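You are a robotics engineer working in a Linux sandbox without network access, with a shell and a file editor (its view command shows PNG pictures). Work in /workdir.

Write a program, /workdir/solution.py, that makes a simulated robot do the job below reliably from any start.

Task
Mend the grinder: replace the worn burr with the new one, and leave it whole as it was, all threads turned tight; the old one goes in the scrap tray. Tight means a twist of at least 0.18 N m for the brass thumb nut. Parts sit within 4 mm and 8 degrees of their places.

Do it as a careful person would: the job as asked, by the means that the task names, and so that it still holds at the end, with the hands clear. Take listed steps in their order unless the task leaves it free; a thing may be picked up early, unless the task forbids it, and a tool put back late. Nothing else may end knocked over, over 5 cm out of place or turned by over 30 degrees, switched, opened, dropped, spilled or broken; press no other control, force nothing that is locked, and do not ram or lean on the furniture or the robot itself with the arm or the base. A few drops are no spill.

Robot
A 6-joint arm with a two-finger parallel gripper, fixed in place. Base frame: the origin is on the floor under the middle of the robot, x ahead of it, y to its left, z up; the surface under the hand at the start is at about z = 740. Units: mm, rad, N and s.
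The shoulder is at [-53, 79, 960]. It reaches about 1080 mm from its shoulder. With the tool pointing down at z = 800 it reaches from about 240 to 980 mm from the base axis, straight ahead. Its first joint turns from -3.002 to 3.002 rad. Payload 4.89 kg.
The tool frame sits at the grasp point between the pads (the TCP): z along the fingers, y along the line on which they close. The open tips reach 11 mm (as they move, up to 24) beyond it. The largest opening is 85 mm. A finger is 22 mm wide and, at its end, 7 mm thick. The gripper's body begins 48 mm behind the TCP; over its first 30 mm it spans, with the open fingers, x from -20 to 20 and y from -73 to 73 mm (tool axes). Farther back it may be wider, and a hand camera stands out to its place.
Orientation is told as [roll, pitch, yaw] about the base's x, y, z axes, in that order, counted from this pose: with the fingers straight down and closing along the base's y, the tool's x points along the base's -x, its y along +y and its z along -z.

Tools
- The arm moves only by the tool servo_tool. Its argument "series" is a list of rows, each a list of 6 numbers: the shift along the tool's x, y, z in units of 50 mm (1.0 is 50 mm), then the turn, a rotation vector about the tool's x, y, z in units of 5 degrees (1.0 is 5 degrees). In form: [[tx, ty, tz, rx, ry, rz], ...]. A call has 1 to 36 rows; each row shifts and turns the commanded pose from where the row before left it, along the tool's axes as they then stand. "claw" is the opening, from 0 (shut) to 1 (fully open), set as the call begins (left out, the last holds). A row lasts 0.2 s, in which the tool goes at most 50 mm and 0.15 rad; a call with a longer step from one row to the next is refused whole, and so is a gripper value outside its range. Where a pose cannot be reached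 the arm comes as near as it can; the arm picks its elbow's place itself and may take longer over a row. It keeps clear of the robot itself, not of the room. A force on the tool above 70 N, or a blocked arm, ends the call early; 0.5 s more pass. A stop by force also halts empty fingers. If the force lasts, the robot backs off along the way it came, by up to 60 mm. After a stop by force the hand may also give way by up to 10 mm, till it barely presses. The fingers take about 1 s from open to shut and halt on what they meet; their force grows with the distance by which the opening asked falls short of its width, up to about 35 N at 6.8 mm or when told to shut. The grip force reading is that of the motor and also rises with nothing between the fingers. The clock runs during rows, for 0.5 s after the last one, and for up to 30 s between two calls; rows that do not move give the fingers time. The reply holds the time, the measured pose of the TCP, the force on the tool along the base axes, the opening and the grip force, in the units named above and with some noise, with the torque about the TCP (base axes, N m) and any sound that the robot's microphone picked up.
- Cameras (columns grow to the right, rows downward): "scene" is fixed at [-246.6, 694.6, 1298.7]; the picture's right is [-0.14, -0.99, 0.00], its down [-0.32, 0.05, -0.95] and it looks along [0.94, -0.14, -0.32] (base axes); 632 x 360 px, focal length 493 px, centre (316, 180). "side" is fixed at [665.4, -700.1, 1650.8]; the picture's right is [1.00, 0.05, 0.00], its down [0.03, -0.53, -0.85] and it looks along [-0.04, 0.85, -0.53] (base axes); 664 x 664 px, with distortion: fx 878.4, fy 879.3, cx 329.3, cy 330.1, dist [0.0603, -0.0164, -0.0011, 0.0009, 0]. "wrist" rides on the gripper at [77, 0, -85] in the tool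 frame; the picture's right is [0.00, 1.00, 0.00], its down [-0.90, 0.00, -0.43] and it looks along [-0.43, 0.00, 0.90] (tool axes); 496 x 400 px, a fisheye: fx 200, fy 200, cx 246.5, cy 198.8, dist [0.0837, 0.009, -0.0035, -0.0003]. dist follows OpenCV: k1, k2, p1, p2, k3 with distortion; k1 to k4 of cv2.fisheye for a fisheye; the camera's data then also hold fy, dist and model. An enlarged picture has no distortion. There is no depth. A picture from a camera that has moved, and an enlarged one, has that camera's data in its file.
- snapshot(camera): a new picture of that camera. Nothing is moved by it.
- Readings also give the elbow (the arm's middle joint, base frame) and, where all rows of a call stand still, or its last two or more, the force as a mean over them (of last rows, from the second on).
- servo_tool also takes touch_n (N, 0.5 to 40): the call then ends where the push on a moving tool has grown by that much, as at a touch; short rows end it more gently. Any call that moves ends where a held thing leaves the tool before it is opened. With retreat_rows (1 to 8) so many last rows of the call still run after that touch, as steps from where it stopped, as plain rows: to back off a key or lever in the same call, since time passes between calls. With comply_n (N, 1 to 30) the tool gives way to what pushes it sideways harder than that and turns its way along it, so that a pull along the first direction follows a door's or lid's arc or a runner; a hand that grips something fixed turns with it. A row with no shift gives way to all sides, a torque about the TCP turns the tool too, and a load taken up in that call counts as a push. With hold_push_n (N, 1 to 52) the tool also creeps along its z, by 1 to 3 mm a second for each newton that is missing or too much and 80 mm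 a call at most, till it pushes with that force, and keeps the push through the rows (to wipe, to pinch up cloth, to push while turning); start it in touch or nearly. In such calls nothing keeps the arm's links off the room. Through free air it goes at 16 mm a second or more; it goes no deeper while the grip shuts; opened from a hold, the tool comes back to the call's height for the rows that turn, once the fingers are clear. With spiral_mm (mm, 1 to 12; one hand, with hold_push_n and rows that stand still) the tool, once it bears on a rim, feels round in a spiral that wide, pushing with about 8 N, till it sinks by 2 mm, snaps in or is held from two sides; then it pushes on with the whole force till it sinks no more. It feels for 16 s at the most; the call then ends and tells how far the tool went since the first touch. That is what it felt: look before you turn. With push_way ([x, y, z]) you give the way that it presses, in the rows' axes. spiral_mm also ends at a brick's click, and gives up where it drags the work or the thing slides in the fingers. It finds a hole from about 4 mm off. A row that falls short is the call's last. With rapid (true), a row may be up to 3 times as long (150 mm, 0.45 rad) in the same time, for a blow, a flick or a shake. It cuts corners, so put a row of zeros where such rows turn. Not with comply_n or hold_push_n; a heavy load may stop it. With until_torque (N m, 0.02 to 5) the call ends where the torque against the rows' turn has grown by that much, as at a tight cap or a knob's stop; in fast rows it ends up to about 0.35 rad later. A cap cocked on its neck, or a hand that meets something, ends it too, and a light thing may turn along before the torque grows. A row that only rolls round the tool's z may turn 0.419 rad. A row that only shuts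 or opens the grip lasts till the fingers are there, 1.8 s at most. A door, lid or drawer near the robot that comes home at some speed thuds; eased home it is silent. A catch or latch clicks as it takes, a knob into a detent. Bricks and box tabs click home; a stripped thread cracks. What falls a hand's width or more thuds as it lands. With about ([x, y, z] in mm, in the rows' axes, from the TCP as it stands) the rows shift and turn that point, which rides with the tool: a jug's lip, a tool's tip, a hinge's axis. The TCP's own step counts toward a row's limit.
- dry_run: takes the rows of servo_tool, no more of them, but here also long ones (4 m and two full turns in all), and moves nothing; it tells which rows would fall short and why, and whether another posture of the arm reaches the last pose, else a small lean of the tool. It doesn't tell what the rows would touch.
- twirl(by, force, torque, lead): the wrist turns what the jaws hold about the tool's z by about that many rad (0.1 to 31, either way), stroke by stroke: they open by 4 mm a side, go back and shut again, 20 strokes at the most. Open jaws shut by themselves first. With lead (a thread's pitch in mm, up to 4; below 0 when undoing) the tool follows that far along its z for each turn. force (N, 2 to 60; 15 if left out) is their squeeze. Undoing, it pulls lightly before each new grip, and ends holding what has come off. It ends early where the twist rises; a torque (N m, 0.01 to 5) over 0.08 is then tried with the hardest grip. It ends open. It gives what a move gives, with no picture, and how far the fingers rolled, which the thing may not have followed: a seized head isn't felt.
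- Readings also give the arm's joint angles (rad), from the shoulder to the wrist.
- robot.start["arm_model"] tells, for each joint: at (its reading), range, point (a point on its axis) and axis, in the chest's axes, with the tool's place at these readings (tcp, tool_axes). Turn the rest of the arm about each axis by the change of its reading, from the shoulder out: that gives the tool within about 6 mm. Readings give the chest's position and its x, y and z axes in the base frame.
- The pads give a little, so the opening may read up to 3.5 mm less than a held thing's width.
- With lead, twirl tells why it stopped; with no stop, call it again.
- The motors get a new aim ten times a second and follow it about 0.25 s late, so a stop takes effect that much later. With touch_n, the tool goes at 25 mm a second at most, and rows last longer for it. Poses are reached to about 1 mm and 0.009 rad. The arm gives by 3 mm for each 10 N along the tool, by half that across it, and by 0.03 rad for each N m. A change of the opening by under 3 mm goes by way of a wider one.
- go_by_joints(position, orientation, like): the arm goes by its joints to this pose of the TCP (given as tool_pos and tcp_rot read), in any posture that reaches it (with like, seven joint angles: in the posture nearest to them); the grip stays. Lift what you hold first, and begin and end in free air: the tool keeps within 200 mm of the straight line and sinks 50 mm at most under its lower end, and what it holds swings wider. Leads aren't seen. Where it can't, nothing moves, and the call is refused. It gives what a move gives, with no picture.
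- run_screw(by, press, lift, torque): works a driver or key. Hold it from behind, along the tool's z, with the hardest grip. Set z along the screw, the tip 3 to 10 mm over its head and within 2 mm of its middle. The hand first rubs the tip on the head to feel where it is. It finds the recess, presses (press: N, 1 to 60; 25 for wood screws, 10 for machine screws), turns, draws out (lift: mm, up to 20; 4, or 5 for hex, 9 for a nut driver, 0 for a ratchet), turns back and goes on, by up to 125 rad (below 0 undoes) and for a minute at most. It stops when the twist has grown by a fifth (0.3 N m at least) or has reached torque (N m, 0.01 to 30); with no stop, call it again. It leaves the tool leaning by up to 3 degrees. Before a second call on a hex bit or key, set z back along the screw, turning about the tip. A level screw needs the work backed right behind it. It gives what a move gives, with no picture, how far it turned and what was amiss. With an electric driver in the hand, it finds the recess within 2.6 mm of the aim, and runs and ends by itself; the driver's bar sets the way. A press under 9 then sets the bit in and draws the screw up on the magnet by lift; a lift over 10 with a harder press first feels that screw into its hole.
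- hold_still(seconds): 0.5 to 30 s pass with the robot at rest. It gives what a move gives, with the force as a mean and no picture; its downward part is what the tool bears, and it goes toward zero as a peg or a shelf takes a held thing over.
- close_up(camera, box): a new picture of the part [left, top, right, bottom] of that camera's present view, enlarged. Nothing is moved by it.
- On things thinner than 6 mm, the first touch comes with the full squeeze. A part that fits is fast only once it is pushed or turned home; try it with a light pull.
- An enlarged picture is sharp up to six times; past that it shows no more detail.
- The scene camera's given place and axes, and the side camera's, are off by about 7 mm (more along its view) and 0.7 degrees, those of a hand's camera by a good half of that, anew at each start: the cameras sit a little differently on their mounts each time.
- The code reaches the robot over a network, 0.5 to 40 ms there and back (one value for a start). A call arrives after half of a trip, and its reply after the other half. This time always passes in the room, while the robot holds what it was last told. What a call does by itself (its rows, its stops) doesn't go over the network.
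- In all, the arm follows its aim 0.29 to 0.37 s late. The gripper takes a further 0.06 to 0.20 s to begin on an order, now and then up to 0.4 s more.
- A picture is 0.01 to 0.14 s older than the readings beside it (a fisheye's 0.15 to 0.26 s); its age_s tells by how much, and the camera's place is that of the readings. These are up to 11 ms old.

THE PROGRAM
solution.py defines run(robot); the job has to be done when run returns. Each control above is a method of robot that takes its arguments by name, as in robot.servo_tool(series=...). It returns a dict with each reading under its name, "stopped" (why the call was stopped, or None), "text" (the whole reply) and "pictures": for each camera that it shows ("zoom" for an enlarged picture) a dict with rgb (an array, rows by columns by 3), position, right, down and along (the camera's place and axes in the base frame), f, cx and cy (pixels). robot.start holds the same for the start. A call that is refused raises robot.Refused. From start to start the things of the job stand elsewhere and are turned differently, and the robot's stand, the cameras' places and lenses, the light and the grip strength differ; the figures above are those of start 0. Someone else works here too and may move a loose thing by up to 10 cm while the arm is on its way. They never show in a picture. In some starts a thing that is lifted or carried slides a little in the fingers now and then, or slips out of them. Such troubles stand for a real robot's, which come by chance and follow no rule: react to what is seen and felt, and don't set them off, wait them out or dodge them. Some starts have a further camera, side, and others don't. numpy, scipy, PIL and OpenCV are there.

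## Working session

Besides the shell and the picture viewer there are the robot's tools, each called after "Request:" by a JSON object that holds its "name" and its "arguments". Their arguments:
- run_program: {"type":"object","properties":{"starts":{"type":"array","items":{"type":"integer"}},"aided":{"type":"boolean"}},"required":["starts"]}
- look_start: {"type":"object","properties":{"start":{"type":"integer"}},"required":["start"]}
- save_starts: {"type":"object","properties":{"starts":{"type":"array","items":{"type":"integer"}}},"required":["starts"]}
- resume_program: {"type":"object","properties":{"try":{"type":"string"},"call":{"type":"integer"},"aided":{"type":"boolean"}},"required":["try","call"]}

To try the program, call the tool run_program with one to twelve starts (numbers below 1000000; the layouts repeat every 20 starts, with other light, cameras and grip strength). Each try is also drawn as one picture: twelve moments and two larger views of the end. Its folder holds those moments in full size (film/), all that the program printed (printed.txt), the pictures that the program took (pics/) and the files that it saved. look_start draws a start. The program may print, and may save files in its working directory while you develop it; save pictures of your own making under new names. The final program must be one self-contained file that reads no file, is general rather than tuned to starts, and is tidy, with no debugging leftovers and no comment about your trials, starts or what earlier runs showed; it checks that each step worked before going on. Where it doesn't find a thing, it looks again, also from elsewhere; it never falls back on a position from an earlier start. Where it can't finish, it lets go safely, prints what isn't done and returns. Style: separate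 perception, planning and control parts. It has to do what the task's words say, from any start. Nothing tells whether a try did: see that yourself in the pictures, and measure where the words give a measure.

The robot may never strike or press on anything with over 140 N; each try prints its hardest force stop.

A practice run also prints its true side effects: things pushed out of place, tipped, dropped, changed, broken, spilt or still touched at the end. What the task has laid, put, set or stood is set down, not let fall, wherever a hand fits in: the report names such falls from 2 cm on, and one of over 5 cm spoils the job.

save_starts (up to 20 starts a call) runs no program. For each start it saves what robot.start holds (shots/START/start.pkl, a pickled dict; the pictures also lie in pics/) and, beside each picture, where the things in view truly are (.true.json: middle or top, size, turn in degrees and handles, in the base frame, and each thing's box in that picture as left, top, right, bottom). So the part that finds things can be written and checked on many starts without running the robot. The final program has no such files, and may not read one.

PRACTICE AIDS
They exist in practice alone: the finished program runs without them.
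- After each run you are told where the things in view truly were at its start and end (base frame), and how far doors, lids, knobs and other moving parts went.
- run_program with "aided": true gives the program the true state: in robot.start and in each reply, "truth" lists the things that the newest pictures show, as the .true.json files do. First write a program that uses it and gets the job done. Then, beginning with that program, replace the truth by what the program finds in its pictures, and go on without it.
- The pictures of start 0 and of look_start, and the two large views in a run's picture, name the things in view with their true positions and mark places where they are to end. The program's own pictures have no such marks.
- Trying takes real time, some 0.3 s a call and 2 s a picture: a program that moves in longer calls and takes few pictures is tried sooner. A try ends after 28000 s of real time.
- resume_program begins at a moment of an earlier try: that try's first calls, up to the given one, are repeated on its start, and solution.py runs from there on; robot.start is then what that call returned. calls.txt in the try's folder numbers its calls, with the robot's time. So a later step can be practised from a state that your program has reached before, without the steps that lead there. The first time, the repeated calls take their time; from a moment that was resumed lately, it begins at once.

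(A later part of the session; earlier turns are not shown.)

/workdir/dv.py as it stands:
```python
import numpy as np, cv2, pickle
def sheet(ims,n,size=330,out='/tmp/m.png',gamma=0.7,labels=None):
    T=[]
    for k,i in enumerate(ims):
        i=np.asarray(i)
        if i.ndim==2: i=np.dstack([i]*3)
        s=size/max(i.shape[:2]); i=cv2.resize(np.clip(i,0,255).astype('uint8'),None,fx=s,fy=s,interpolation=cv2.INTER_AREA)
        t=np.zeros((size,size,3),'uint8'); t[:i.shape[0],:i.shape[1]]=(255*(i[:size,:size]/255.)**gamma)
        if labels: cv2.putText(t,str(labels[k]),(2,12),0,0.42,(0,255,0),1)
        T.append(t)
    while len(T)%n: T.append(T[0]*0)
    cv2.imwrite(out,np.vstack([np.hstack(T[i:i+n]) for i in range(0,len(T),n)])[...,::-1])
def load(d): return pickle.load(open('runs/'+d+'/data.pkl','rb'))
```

View /tmp/m1.png

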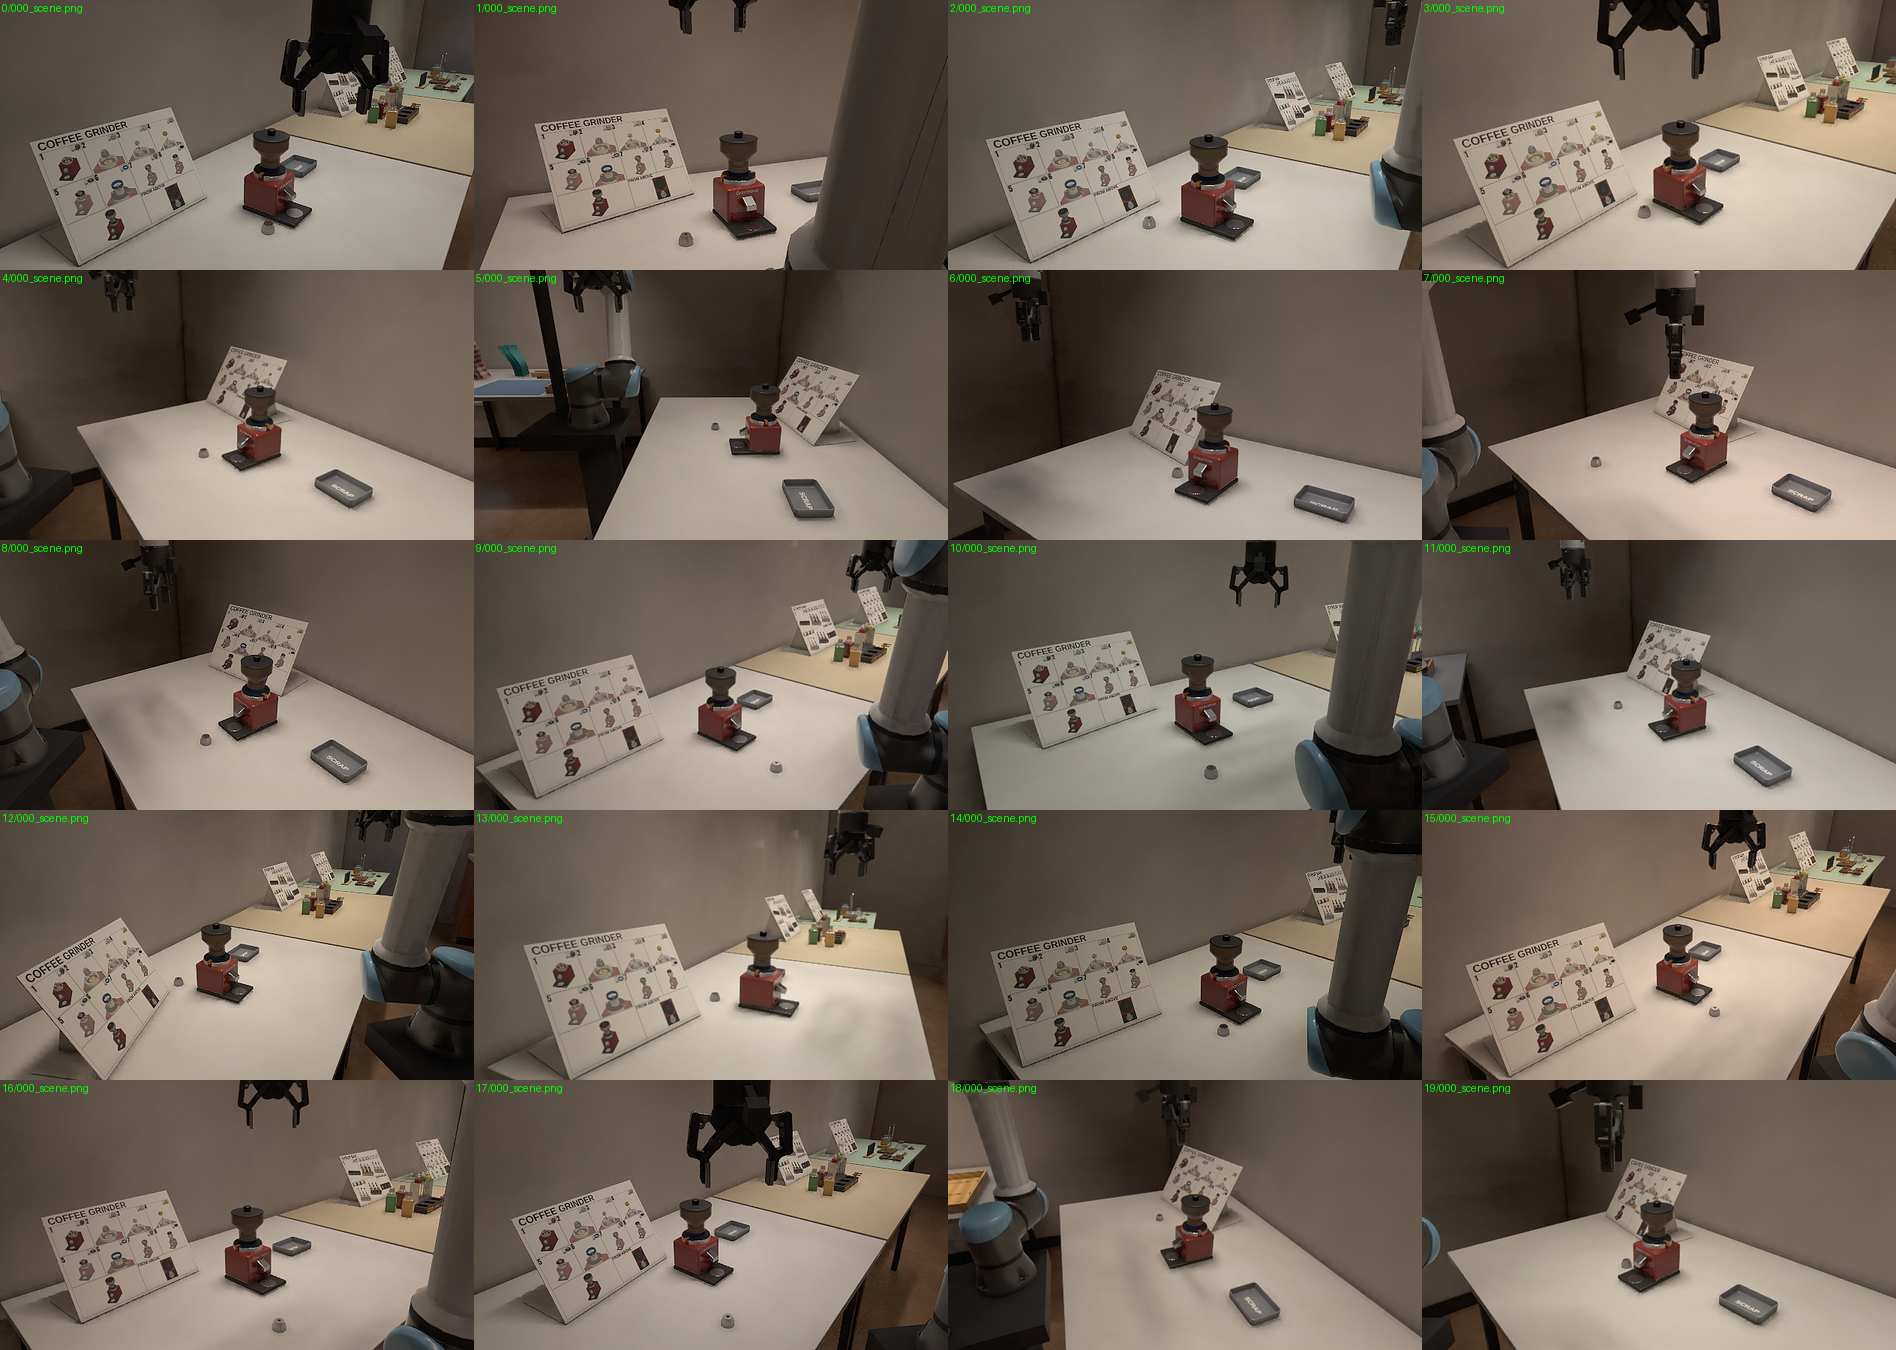

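View /tmp/m.png

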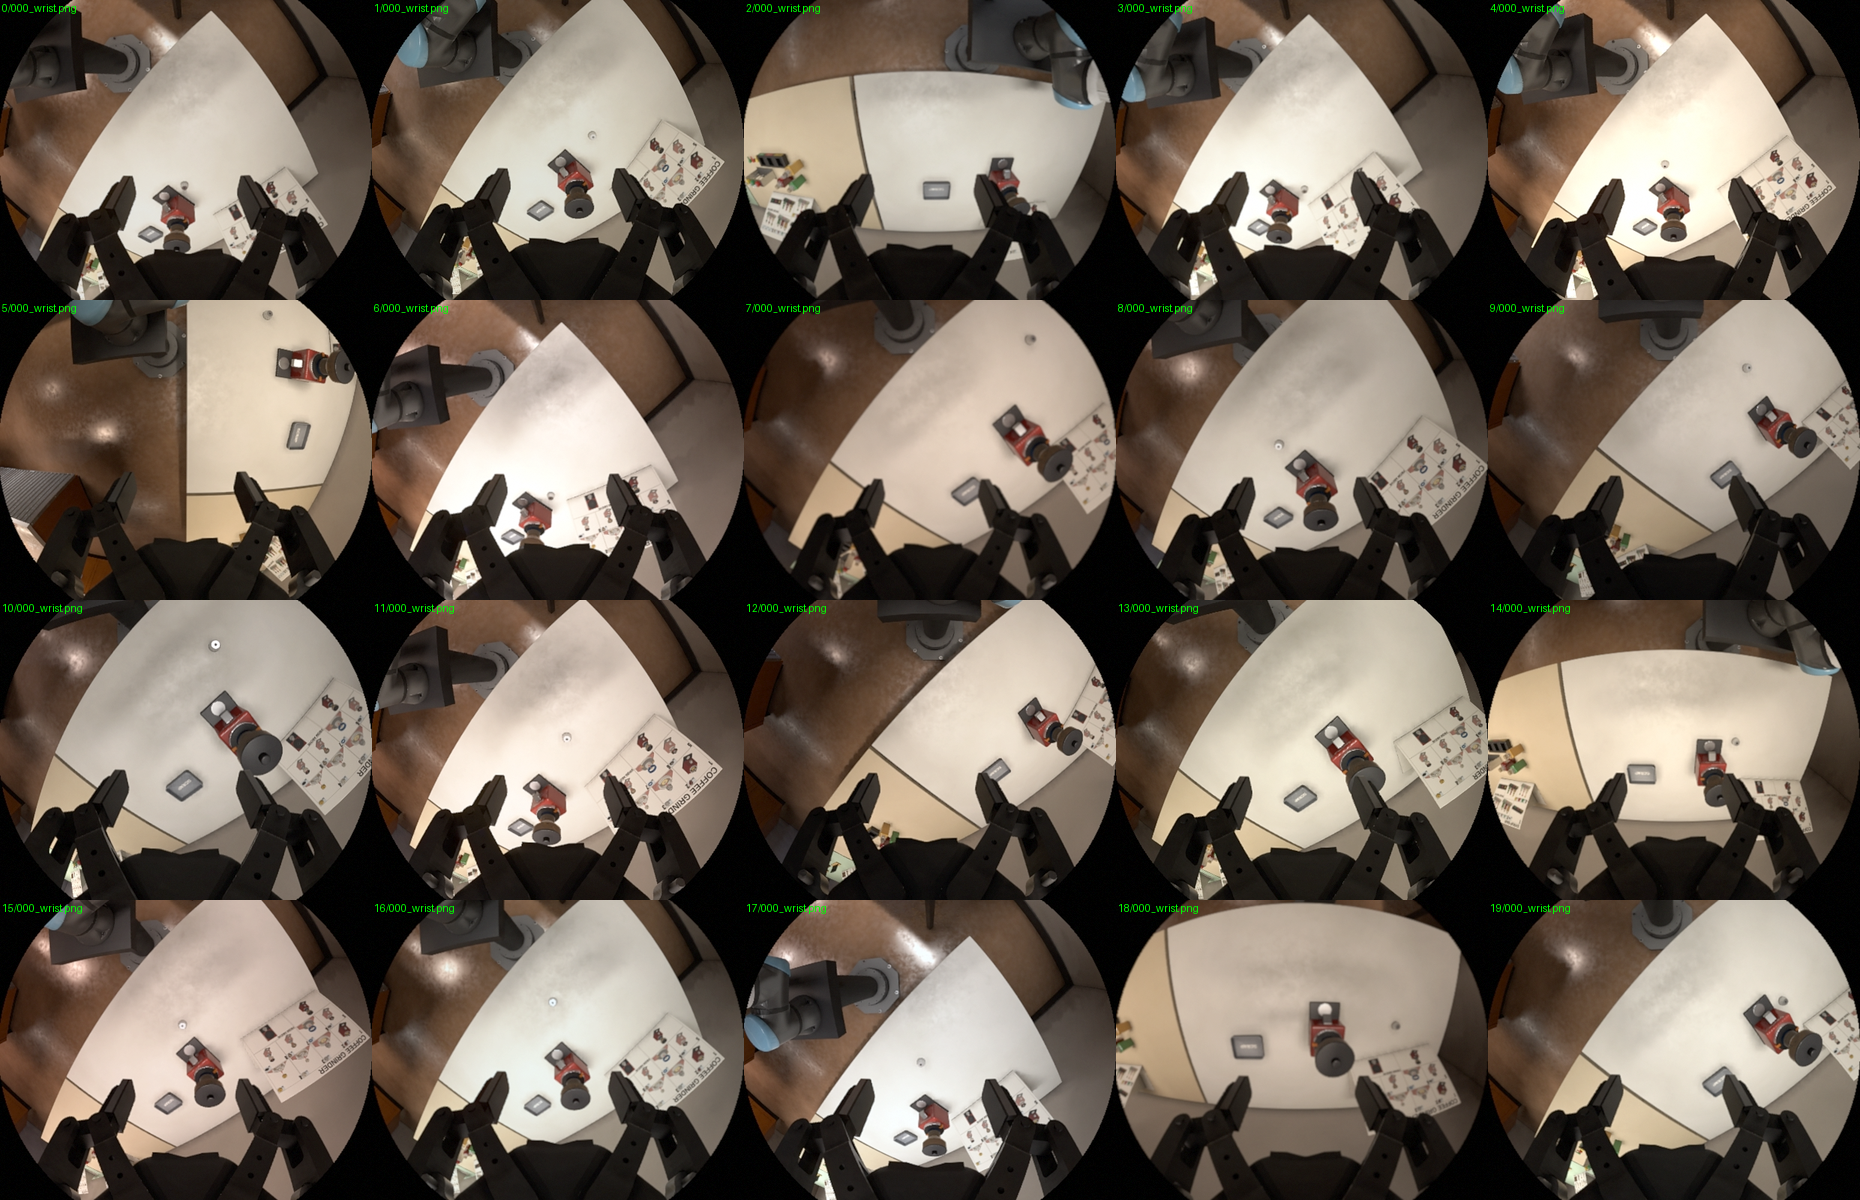

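```bash
cd /workdir && sed -n '/^def job/,$p' runs/014_start1/solution.py | head -50; for d in runs/014_*; do echo == $d; cat $d/printed.txt | cut -c1-200 | head -20; done; grep -c "" runs/013_*/log.txt; grep -n "left the tool\|thud" runs/013_*/log.txt runs/014_*/log.txt | cut -c1-260
```

```text
== runs/014_start1
== runs/014_start10
== runs/014_start16
== runs/014_start17
== runs/014_start21
== runs/014_start36
== runs/014_start7
== runs/014_start9
runs/013_start1/log.txt:354
runs/013_start15/log.txt:340
runs/013_start16/log.txt:156
runs/013_start2/log.txt:353
runs/013_start4/log.txt:343
runs/013_start9/log.txt:266
runs/013_start1/log.txt:189:mv->[403. 489. 945.] t 285.5 p [402.8, 490.0, 945.0] r [0.005, 0.002, -0.784] F [0.2, 0.8, -0.6] T [0.04, -0.01, 0.0] w 0.0 25.4 ['stopped in row 6: the held thing left the tool; the commanded pose is now the measured one']
runs/013_start16/log.txt:156:mv->[689. 386. 945.] t 256.9 p [688.6, 385.5, 945.4] r [0.0, 0.0, 0.78] F [-0.3, 0.2, -0.2] T [-0.01, 0.02, 0.01] w 0.0 30.7 ['stopped in row 10: the held thing left the tool; the commanded pose is now the measured one']
runs/014_start10/log.txt:33:mv->[292.   376.   923.47] t 38.2 p [290.9, 375.1, 920.4] r [-0.005, -0.002, 0.784] F [-0.3, -0.3, 0.0] T [0.04, 0.01, 0.01] w 0.2 20.8 ['stopped in row 5: the held thing left the tool; the commanded pose is now the measured one']
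runs/014_start16/log.txt:87:mv->[406.   308.   923.47] t 98.8 p [405.9, 307.7, 808.2] r [0.0, 0.002, 0.784] F [-1.0, -0.7, 1.1] T [0.07, -0.12, 0.04] w 0.3 32.4 ['stopped in row 3: the held thing left the tool; the commanded pose is now the measured one']
runs/014_start7/log.txt:13:mv->[274.   518.   923.47] t 15.2 p [273.2, 517.4, 924.5] r [0.0, 0.002, 0.784] F [-0.6, 0.2, 0.7] T [0.01, 0.02, 0.02] w 32.3 1.1 ['heard: thud']
runs/014_start7/log.txt:14:mv->[231.57 475.57 923.47] t 16.3 p [266.3, 510.2, 923.6] r [0.0, 0.002, 0.784] F [0.0, -0.1, -0.5] T [-0.04, 0.0, 0.0] w 0.1 25.6 ['stopped in row 3: the held thing left the tool; the commanded pose is now the measured one']
```

```bash
cd /workdir && tail -32 runs/014_start1/solution.py; for s in 1 16 7 10 17; do echo == $s; grep -v "^mv\|^grip" runs/014_start$s/log.txt | cut -c1-150 | head -24; done
```

```text
        DATA.append(dict(tag=tag,pic=pic,p=s.p,R=s.R,w=s.w,truth=r.get('truth'))); return pic
    def zoom(s,tag,P,half):
        M=np.array([[0,1,0],[-.9,0,-.43],[-.43,0,.9]])@s.R.T
        pic=dict(s.robot.start['pictures']['wrist']) if 'wrist' in s.robot.start.get('pictures',{}) else dict(f=200.,cx=246.5,cy=198.8,model='fisheye',dist=[0.0837, 0.009, -0.0035, -0.0003])
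        pic.update(position=s.p+s.R@A(77,0,-85),right=M[0],down=M[1],along=M[2])
        u=project(pic,np.array(P,float)[None])[0]
        d=np.linalg.norm(np.array(P)-pic['position']); h=half*pic['f']/d
        box=[max(0,u[0]-h),max(0,u[1]-h),min(496,u[0]+h),min(400,u[1]+h)]
        r=s.robot.close_up(camera='wrist',box=[int(round(b)) for b in box]); s.note(r)
        DATA.append(dict(tag=tag,pic=r['pictures']['zoom'],p=s.p,R=s.R,w=s.w,truth=r.get('truth')))
        log('ZOOM',tag,[(t['name'],t.get('centre'),t.get('yaw'),t.get('tilt')) for t in r.get('truth',[]) if t['name']==NAMES.get(tag.split()[0])])
NAMES=dict(lid='grinder lid',hopper='grinder hopper',carrier='ring carrier',nut='brass thumb nut',auger='bean auger',worn='worn burr',new='new burr')
#            seat  tipz  width open  radius height  offset
PARTS=dict(lid=(218,12,23,45,51,28,0),hopper=(140,67,4,26,50,85,48.2),carrier=(117,25,44,62,50,35,0),nut=(151,4,28,44,14,15,0),auger=(139,2,21.4,38,12,12,0),worn=(115,3,36,47,18,24,0),new=(115,3,36,47,18,24,0))
def run(robot):
    a=Arm(robot)
    t=a.truth['ring carrier']; G=A(*t['centre'][:2],0); gy=np.radians(t['yaw']); ex=A(np.cos(gy),np.sin(gy),0); ey=A(-np.sin(gy),np.cos(gy),0); Y=gy+np.pi/2
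    R=down(Y); B=A(*a.truth['new burr']['centre'][:2],0)
    def state(tag):
        r=robot.close_up(camera='wrist',box=[150,100,350,300]); a.note(r); t=a.truth['new burr']
        log('STATE',tag,a.r['time_s'],a.R.T@(np.array(t['centre'])-a.p),t['yaw'],t['tilt'],a.w,t['centre']); return t
    a.move(B+1100*Z,R,claw=47/85); a.move(B+850*Z)
    for k in range(5):
        t=state('before')
        if t['tilt']>5: break
        B=A(*t['centre'][:2],0); a.move(B+800*Z,claw=47/85); a.fine(B+Z*790); a.move(B+Z*(T+0.6+tip(36)),step=4,touch_n=6); a.grip(0); log('GRIP',a.p,a.F,a.w)
        a.move(a.cp+Z*10,step=3); state('lifted')
        if a.move(a.cp+Z*150,step=30) or a.move(a.cp-ey*60,step=10) or a.move(B+a.cp[2]*Z,step=10):
            log('LOST',a.p); a.grip(85,4); state('lost'); a.snap('x'); continue
        state('carried')
        if a.move(B+780*Z,step=30): log('LOST',a.p); a.grip(85,4); state('lost'); continue
        state('down'); a.move(B+755*Z,step=2,touch_n=2.5); a.grip(47); a.move(B+820*Z)
== 1
STATE before 3.6 [ 0.84  1.6  98.89] -35.0 0 47.1 [403.0, 489.0, 752.0]
GRIP [403.6 489.  763.1] [0.12 0.34 0.15] 35.1
STATE lifted 11.1 [ 0.3   0.18 10.8 ] -35.0 0 35.1 [403.0, 489.0, 762.0]
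STATE carried 16.5 [ 0.18  0.35 11.2 ] -35.0 0 35.1 [402.0, 488.0, 912.0]
STATE down 18.1 [ 0.54  0.56 10.7 ] -35.0 0 35.1 [401.0, 488.0, 767.0]
STATE before 22.8 [ 0.07 -0.21 68.6 ] -35.0 0 46.6 [403.0, 488.0, 752.0]
GRIP [402.9 488.1 764.3] [0.18 0.01 0.38] 35.1
STATE lifted 29.1 [-0.81  0.07 11.9 ] -35.0 0 35.1 [404.0, 489.0, 762.0]
STATE carried 34.6 [-0.32  0.43 12.3 ] -35.0 0 35.1 [402.0, 488.0, 911.0]
STATE down 36.2 [ 0.12 -0.   12.5 ] -35.0 0 35.1 [403.0, 487.0, 770.0]
STATE before 41.2 [-0.84  0.   67.4 ] -35.0 0 46.8 [404.0, 488.0, 752.0]
GRIP [403.3 487.4 764.5] [-0.08  0.04  0.21] 35.3
STATE lifted 50.6 [-0.46 -0.   12.4 ] -35.0 0 35.3 [404.0, 488.0, 761.0]
STATE carried 56.0 [-0.11 -0.07 12.9 ] -35.0 0 35.3 [404.0, 487.0, 911.0]
STATE down 57.6 [-0.45 -0.43 12.5 ] -35.0 0 35.3 [402.0, 488.0, 767.0]
STATE before 62.6 [-1.34 -0.08 68.8 ] -34.0 0 46.9 [404.0, 488.0, 752.0]
GRIP [405.1 488.3 763.7] [-0.19 -0.28  0.57] 34.9
STATE lifted 72.0 [ 0.34 -0.36 11.6 ] -34.0 0 34.9 [405.0, 488.0, 761.0]
STATE carried 77.5 [ 0.62 -0.2  11.6 ] -34.0 0 34.9 [403.0, 487.0, 911.0]
STATE down 79.1 [-0.15 -0.01 11.9 ] -34.0 0 34.9 [404.0, 487.0, 766.0]
STATE before 83.8 [-0.51 -0.62 67.9 ] -34.0 0 46.7 [404.0, 488.0, 752.0]
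GRIP [405.2 488.7 764. ] [-0.26 -0.06  0.11] 35.1
STATE lifted 91.3 [ 0.66 -0.33 11.9 ] -34.0 0 35.1 [405.0, 488.0, 762.0]
STATE carried 96.7 [ 0.66 -0.19 11.6 ] -34.0 0 35.1 [404.0, 488.0, 911.0]
== 16
STATE before 3.8 [-0.76 -0.27 98.4 ] 119.0 0 47.3 [406.0, 308.0, 752.0]
GRIP [407.  308.1 763.3] [ 0.06 -0.1   0.05] 34.3
STATE lifted 12.7 [ 1.61 -0.17 11.19] 118.0 0 34.3 [406.0, 307.0, 762.0]
STATE carried 18.3 [ 0.69 -0.16 11.2 ] 118.0 0 34.3 [406.0, 307.0, 912.0]
STATE down 20.0 [ 0.61  0.36 11.3 ] 118.0 0 34.3 [405.0, 308.0, 769.0]
STATE before 24.9 [ 0.36 -0.35 68.  ] 118.0 0 47.4 [406.0, 307.0, 752.0]
GRIP [406.6 307.7 764.2] [-0.06 -0.11  0.1 ] 34.2
STATE lifted 33.0 [ 0.99 -0.29 12.  ] 118.0 0 34.2 [406.0, 306.0, 762.0]
STATE carried 38.6 [ 1.19  0.21 12.7 ] 117.0 0 34.2 [405.0, 306.0, 911.0]
STATE down 40.3 [ 0.48  0.07 12.4 ] 117.0 0 34.2 [406.0, 307.0, 768.0]
STATE before 45.5 [-0.35  0.64 67.6 ] 117.0 0 47.7 [406.0, 307.0, 752.0]
GRIP [405.1 306.9 763.5] [-0.1   0.12  0.11] 34.0
STATE lifted 55.7 [-1.41  0.   11.  ] 117.0 0 34.0 [407.0, 308.0, 762.0]
STATE carried 61.3 [-0.73  0.57 11.1 ] 117.0 0 34.0 [406.0, 308.0, 912.0]
STATE down 63.0 [-0.5  -0.35 11.1 ] 117.0 0 34.0 [407.0, 308.0, 768.0]
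STATE before 68.1 [-1.27  0.43 68.1 ] 117.0 0 47.8 [406.0, 308.0, 752.0]
GRIP [405.8 308.  763.4] [-0.03  0.24  0.05] 33.9
STATE lifted 76.0 [-0.35 -0.21 11.3 ] 117.0 0 33.9 [406.0, 308.0, 762.0]
STATE carried 81.6 [ 0.14 -0.14 11.6 ] 117.0 0 33.9 [406.0, 308.0, 912.0]
STATE down 83.3 [-0.42  0.   11.4 ] 117.0 0 33.9 [406.0, 309.0, 768.0]
STATE before 88.5 [-1.13 -0.7  68.1 ] 117.0 0 46.8 [406.0, 308.0, 752.0]
GRIP [406.7 308.  763.4] [-0.22 -0.1   0.14] 33.9
STATE lifted 97.6 [ 0.14  0.28 21.5 ] 117.0 0 33.1 [406.0, 308.0, 752.0]
LOST [405.9 307.7 808.2]
== 7
STATE before 4.7 [-0.1  -0.57 96.6 ] 108.0 0 47.3 [274.0, 518.0, 752.0]
GRIP [275.  518.4 763.8] [ 0.12 -0.05  0.37] 35.7
STATE lifted 13.6 [ 0.97  0.14 12.1 ] 108.0 0 35.7 [274.0, 517.0, 762.0]
LOST [266.3 510.2 923.6]
STATE lost 18.9 [ 39.41 199.88 168.28] 36.0 114 84.9 [97.0, 624.0, 755.0]
STATE before 18.9 [ 39.41 199.88 168.28] 36.0 114 84.9 [97.0, 624.0, 755.0]
== 10
STATE before 3.8 [-1.47 -0.72 99.9 ] 147.0 0 47.6 [292.0, 376.0, 752.0]
GRIP [292.5 376.8 763.1] [-0.16 -0.03 -0.39] 35.3
STATE lifted 14.2 [ 0.58 -0.01 11.3 ] 147.0 0 35.3 [292.0, 376.0, 762.0]
STATE carried 19.8 [ 1.19 -0.1  11.49] 147.0 1 35.3 [292.0, 376.0, 912.0]
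STATE down 21.5 [ 0.76 -0.24 11.1 ] 147.0 1 35.3 [291.0, 376.0, 769.0]
STATE before 27.0 [ 1.2  -0.21 69.9 ] 147.0 0 47.3 [292.0, 376.0, 752.0]
GRIP [292.5 375.6 763.7] [-0.11 -0.05  0.3 ] 35.3
STATE lifted 36.3 [-0.66 -0.39 11.8 ] 148.0 0 35.3 [293.0, 376.0, 762.0]
LOST [290.9 375.1 920.4]
STATE lost 40.9 [  1.33  12.65 168.23] 143.0 0 85.1 [282.0, 383.0, 752.0]
STATE before 40.9 [  1.33  12.65 168.23] 143.0 0 85.1 [282.0, 383.0, 752.0]
GRIP [281.7 382.8 764.1] [-0.04  0.09  0.1 ] 35.8
STATE lifted 50.9 [-0.38 -0.08 11.8 ] 143.0 0 35.8 [283.0, 383.0, 762.0]
STATE carried 56.5 [ 0.33 -0.65 12.  ] 143.0 0 35.8 [281.0, 382.0, 911.0]
STATE down 58.2 [ 0.05  0.63 12.7 ] 143.0 0 35.8 [282.0, 383.0, 768.0]
STATE before 63.0 [-0.58 -0.58 67.41] 143.0 0 47.0 [282.0, 383.0, 752.0]
GRIP [281.9 383.6 763.3] [ 0.07 -0.02 -0.06] 35.5
STATE lifted 70.9 [-0.24 -0.08 11.8 ] 143.0 0 35.5 [282.0, 383.0, 762.0]
STATE carried 76.5 [-0.02 -0.15 12.  ] 143.0 0 35.5 [281.0, 383.0, 912.0]
STATE down 78.2 [-0.1   0.34 11.4 ] 143.0 0 35.5 [281.0, 382.0, 768.0]
STATE before 83.1 [ 1.68 -0.44 68.1 ] 143.0 0 47.2 [282.0, 382.0, 752.0]
GRIP [282.7 381.  763.3] [-0.28  0.2   0.18] 35.6
STATE lifted 93.1 [-0.31 -0.44 10.9 ] 143.0 0 35.6 [283.0, 382.0, 763.0]
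STATE carried 98.7 [-0.67  0.43 11.5 ] 143.0 1 35.6 [283.0, 383.0, 911.0]
== 17
STATE before 3.8 [ 1.13 -0.44 99.4 ] -58.0 0 47.2 [292.0, 436.0, 752.0]
GRIP [291.1 436.7 763.2] [ 0.75 -0.43  1.54] 33.9
STATE lifted 13.4 [-0.26  0.54 10.9 ] -63.0 0 33.9 [291.0, 437.0, 763.0]
STATE carried 18.8 [-0.54 -0.16 11.1 ] -63.0 0 33.9 [292.0, 436.0, 913.0]
STATE down 20.5 [ 0.02 -0.31 11.2 ] -63.0 0 33.9 [291.0, 435.0, 769.0]
STATE before 25.4 [-0.36  1.63 67.9 ] -63.0 0 47.4 [291.0, 436.0, 752.0]
GRIP [290.3 436.  763.8] [ 0.31  0.17 -0.01] 34.2
STATE lifted 32.8 [-0.4  -0.31 11.8 ] -63.0 0 34.2 [292.0, 437.0, 762.0]
STATE carried 38.2 [-0.83  0.54 11.5 ] -63.0 0 34.2 [292.0, 436.0, 914.0]
STATE down 39.8 [ 0.09  0.05 11.5 ] -63.0 0 34.2 [292.0, 435.0, 770.0]
STATE before 44.7 [-1.98 -0.14 70.1 ] -63.0 0 47.0 [292.0, 436.0, 752.0]
GRIP [291.3 436.6 763.2] [-0.39 -1.23  3.71] 34.1
STATE lifted 52.4 [-1.39 -0.29 11.3 ] -63.0 0 34.1 [293.0, 437.0, 760.0]
STATE carried 57.8 [-0.61 -0.07 11.2 ] -63.0 0 34.1 [293.0, 437.0, 910.0]
STATE down 59.4 [-1.17 -0.08 14.  ] -63.0 0 34.1 [292.0, 438.0, 764.0]
STATE before 63.9 [ 0.7   0.28 68.3 ] -63.0 0 46.6 [293.0, 437.0, 752.0]
GRIP [293.3 436.7 763.2] [-0.05  0.16  0.09] 33.8
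STATE lifted 71.5 [-0.75 -0.21 11.2 ] -63.0 0 33.8 [294.0, 437.0, 761.0]
STATE carried 77.0 [-0.26  0.28 11.2 ] -63.0 0 33.8 [293.0, 437.0, 912.0]
STATE down 78.6 [-0.54 -0.28 11.2 ] -63.0 0 33.8 [295.0, 438.0, 767.0]
STATE before 83.5 [-2.84  1.26 68.31] -63.0 0 47.0 [294.0, 438.0, 752.0]
GRIP [293.8 437.9 764.7] [0.14 0.04 0.33] 33.9
STATE lifted 92.9 [ 0.07  0.07 12.9 ] -63.0 0 33.9 [295.0, 439.0, 761.0]
STATE carried 98.3 [ 0.35 -0.21 13.1 ] -63.0 0 33.9 [293.0, 438.0, 911.0]
```

```bash
cd /workdir && python3 - <<'E'
from dv import *
D=load('013_start4')
for i in (0,2,18): print({k:(v if k!='rgb' else v.shape) for k,v in D[i]['pic'].items()})
for t in D[0]['truth']: print(t)
idx=[2,4,5,12,15,44]
sheet([D[i]['pic']['rgb'] for i in idx],3,size=620,gamma=0.55,labels=[D[i]['tag'] for i in idx])
import pickle
s=pickle.load(open('shots/0/start.pkl','rb'))
print(s.keys()); print(s['arm_model'])
E
```

```text
{'position': array([ 494.2,  256.9, 1235.4]), 'right': array([-7.085e-01,  7.057e-01,  7.000e-04]), 'down': array([0.6379, 0.64  , 0.4282]), 'along': array([ 0.3017,  0.3038, -0.9037]), 'f': 200.0, 'cx': 246.5, 'cy': 198.8, 'fy': 200.0, 'dist': array([ 0.0837,  0.009 , -0.0035, -0.0003]), 'model': 'fisheye', 'age_s': 0.196, 'rgb': (400, 496, 3)}
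{'position': array([ 600.8,  366.1, 1124.5]), 'right': array([-0.708 ,  0.7063,  0.0011]), 'down': array([0.6387, 0.6396, 0.4279]), 'along': array([ 0.3014,  0.3037, -0.9038]), 'f': 618.6, 'cx': 247.8, 'cy': 241.7, 'age_s': 0.184, 'rgb': (496, 496, 3)}
{'position': array([ 614.5,  384.3, 1042.2]), 'right': array([-7.044e-01,  7.098e-01, -5.000e-04]), 'down': array([0.6402, 0.6354, 0.4318]), 'along': array([ 0.3068,  0.3039, -0.902 ]), 'f': 1321.7, 'cx': 268.7, 'cy': 366.4, 'age_s': 0.183, 'rgb': (496, 496, 3)}
{'name': 'new burr', 'centre': [472.0, 385.0, 752.0], 'size': [36.0, 34.0, 24.0], 'yaw': -171.0, 'tilt': 0, 'foot_top_z': [740.0, 764.0]}
{'name': 'ring carrier', 'centre': [654.0, 421.0, 874.0], 'size': [100.0, 90.0, 35.0], 'yaw': -45.0, 'tilt': 0, 'foot_top_z': [857.0, 892.0]}
{'name': 'hopper gasket', 'centre': [654.0, 421.0, 874.0], 'size': [56.0, 55.0, 11.0], 'yaw': -45.0, 'tilt': 0, 'foot_top_z': [869.0, 880.0]}
{'name': 'grinder hopper', 'centre': [654.0, 421.0, 922.0], 'size': [100.0, 98.0, 85.0], 'yaw': -45.0, 'tilt': 0, 'foot_top_z': [880.0, 965.0]}
{'name': 'grinder lid', 'centre': [654.0, 421.0, 972.0], 'size': [102.0, 102.0, 28.0], 'yaw': -45.0, 'tilt': 0, 'foot_top_z': [958.0, 986.0]}
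{'name': 'scrap tray', 'top': [909.0, 251.0, 744.0], 'size': [124.0, 94.0], 'yaw': -45.0}
{'name': 'coffee grinder', 'centre': [633.0, 400.0, 821.0], 'size': [112.0, 171.0, 161.0], 'yaw': -45.0, 'tilt': 0, 'foot_top_z': [740.0, 901.0]}
dict_keys(['stopped', 'text', 'time_s', 'tool_pos', 'tcp_rot', 'contact_force', 'ft_torque', 'width', 'grasp_force', 'joint angles', 'elbow', 'chest position', 'chest axes', 'pictures', 'arm_model'])
{'at': [0.96203, 0.02286, 0.0, 1.48213, 1.50482, 1.5708, 0.96203], 'range': [[-2.96706, 2.96706], [-1.65806, 1.95477], [0.0, 0.0], [0.03491, 2.86234], [-1.15192, 4.76475], [-2.96706, 2.96706], [-3.05433, 3.05433]], 'point': [[60.0, 0.0, 0.0], [-53.2, 78.9, 0.0], [-53.2, 78.9, 0.0], [59.8, 12.0, 424.9], [283.5, 332.8, 450.7], [179.3, 405.5, 450.7], [236.5, 487.5, 350.7]], 'axis': [[0.0, 0.0, 1.0], [-0.8203, 0.5719, 0.0], [0.0, 0.0, 0.0], [-0.8203, 0.5719, 0.0], [0.8203, -0.5719, 0.0], [-0.5719, -0.8203, 0.0], [0.0, 0.0, -1.0]], 'slides': [False, False, False, False, False, False, False], 'tcp': [236.5, 487.5, 208.7], 'tool_axes': [[-1.0, 0.0, 0.0], [0.0, 1.0, 0.0], [0.0, 0.0, -1.0]]}
```

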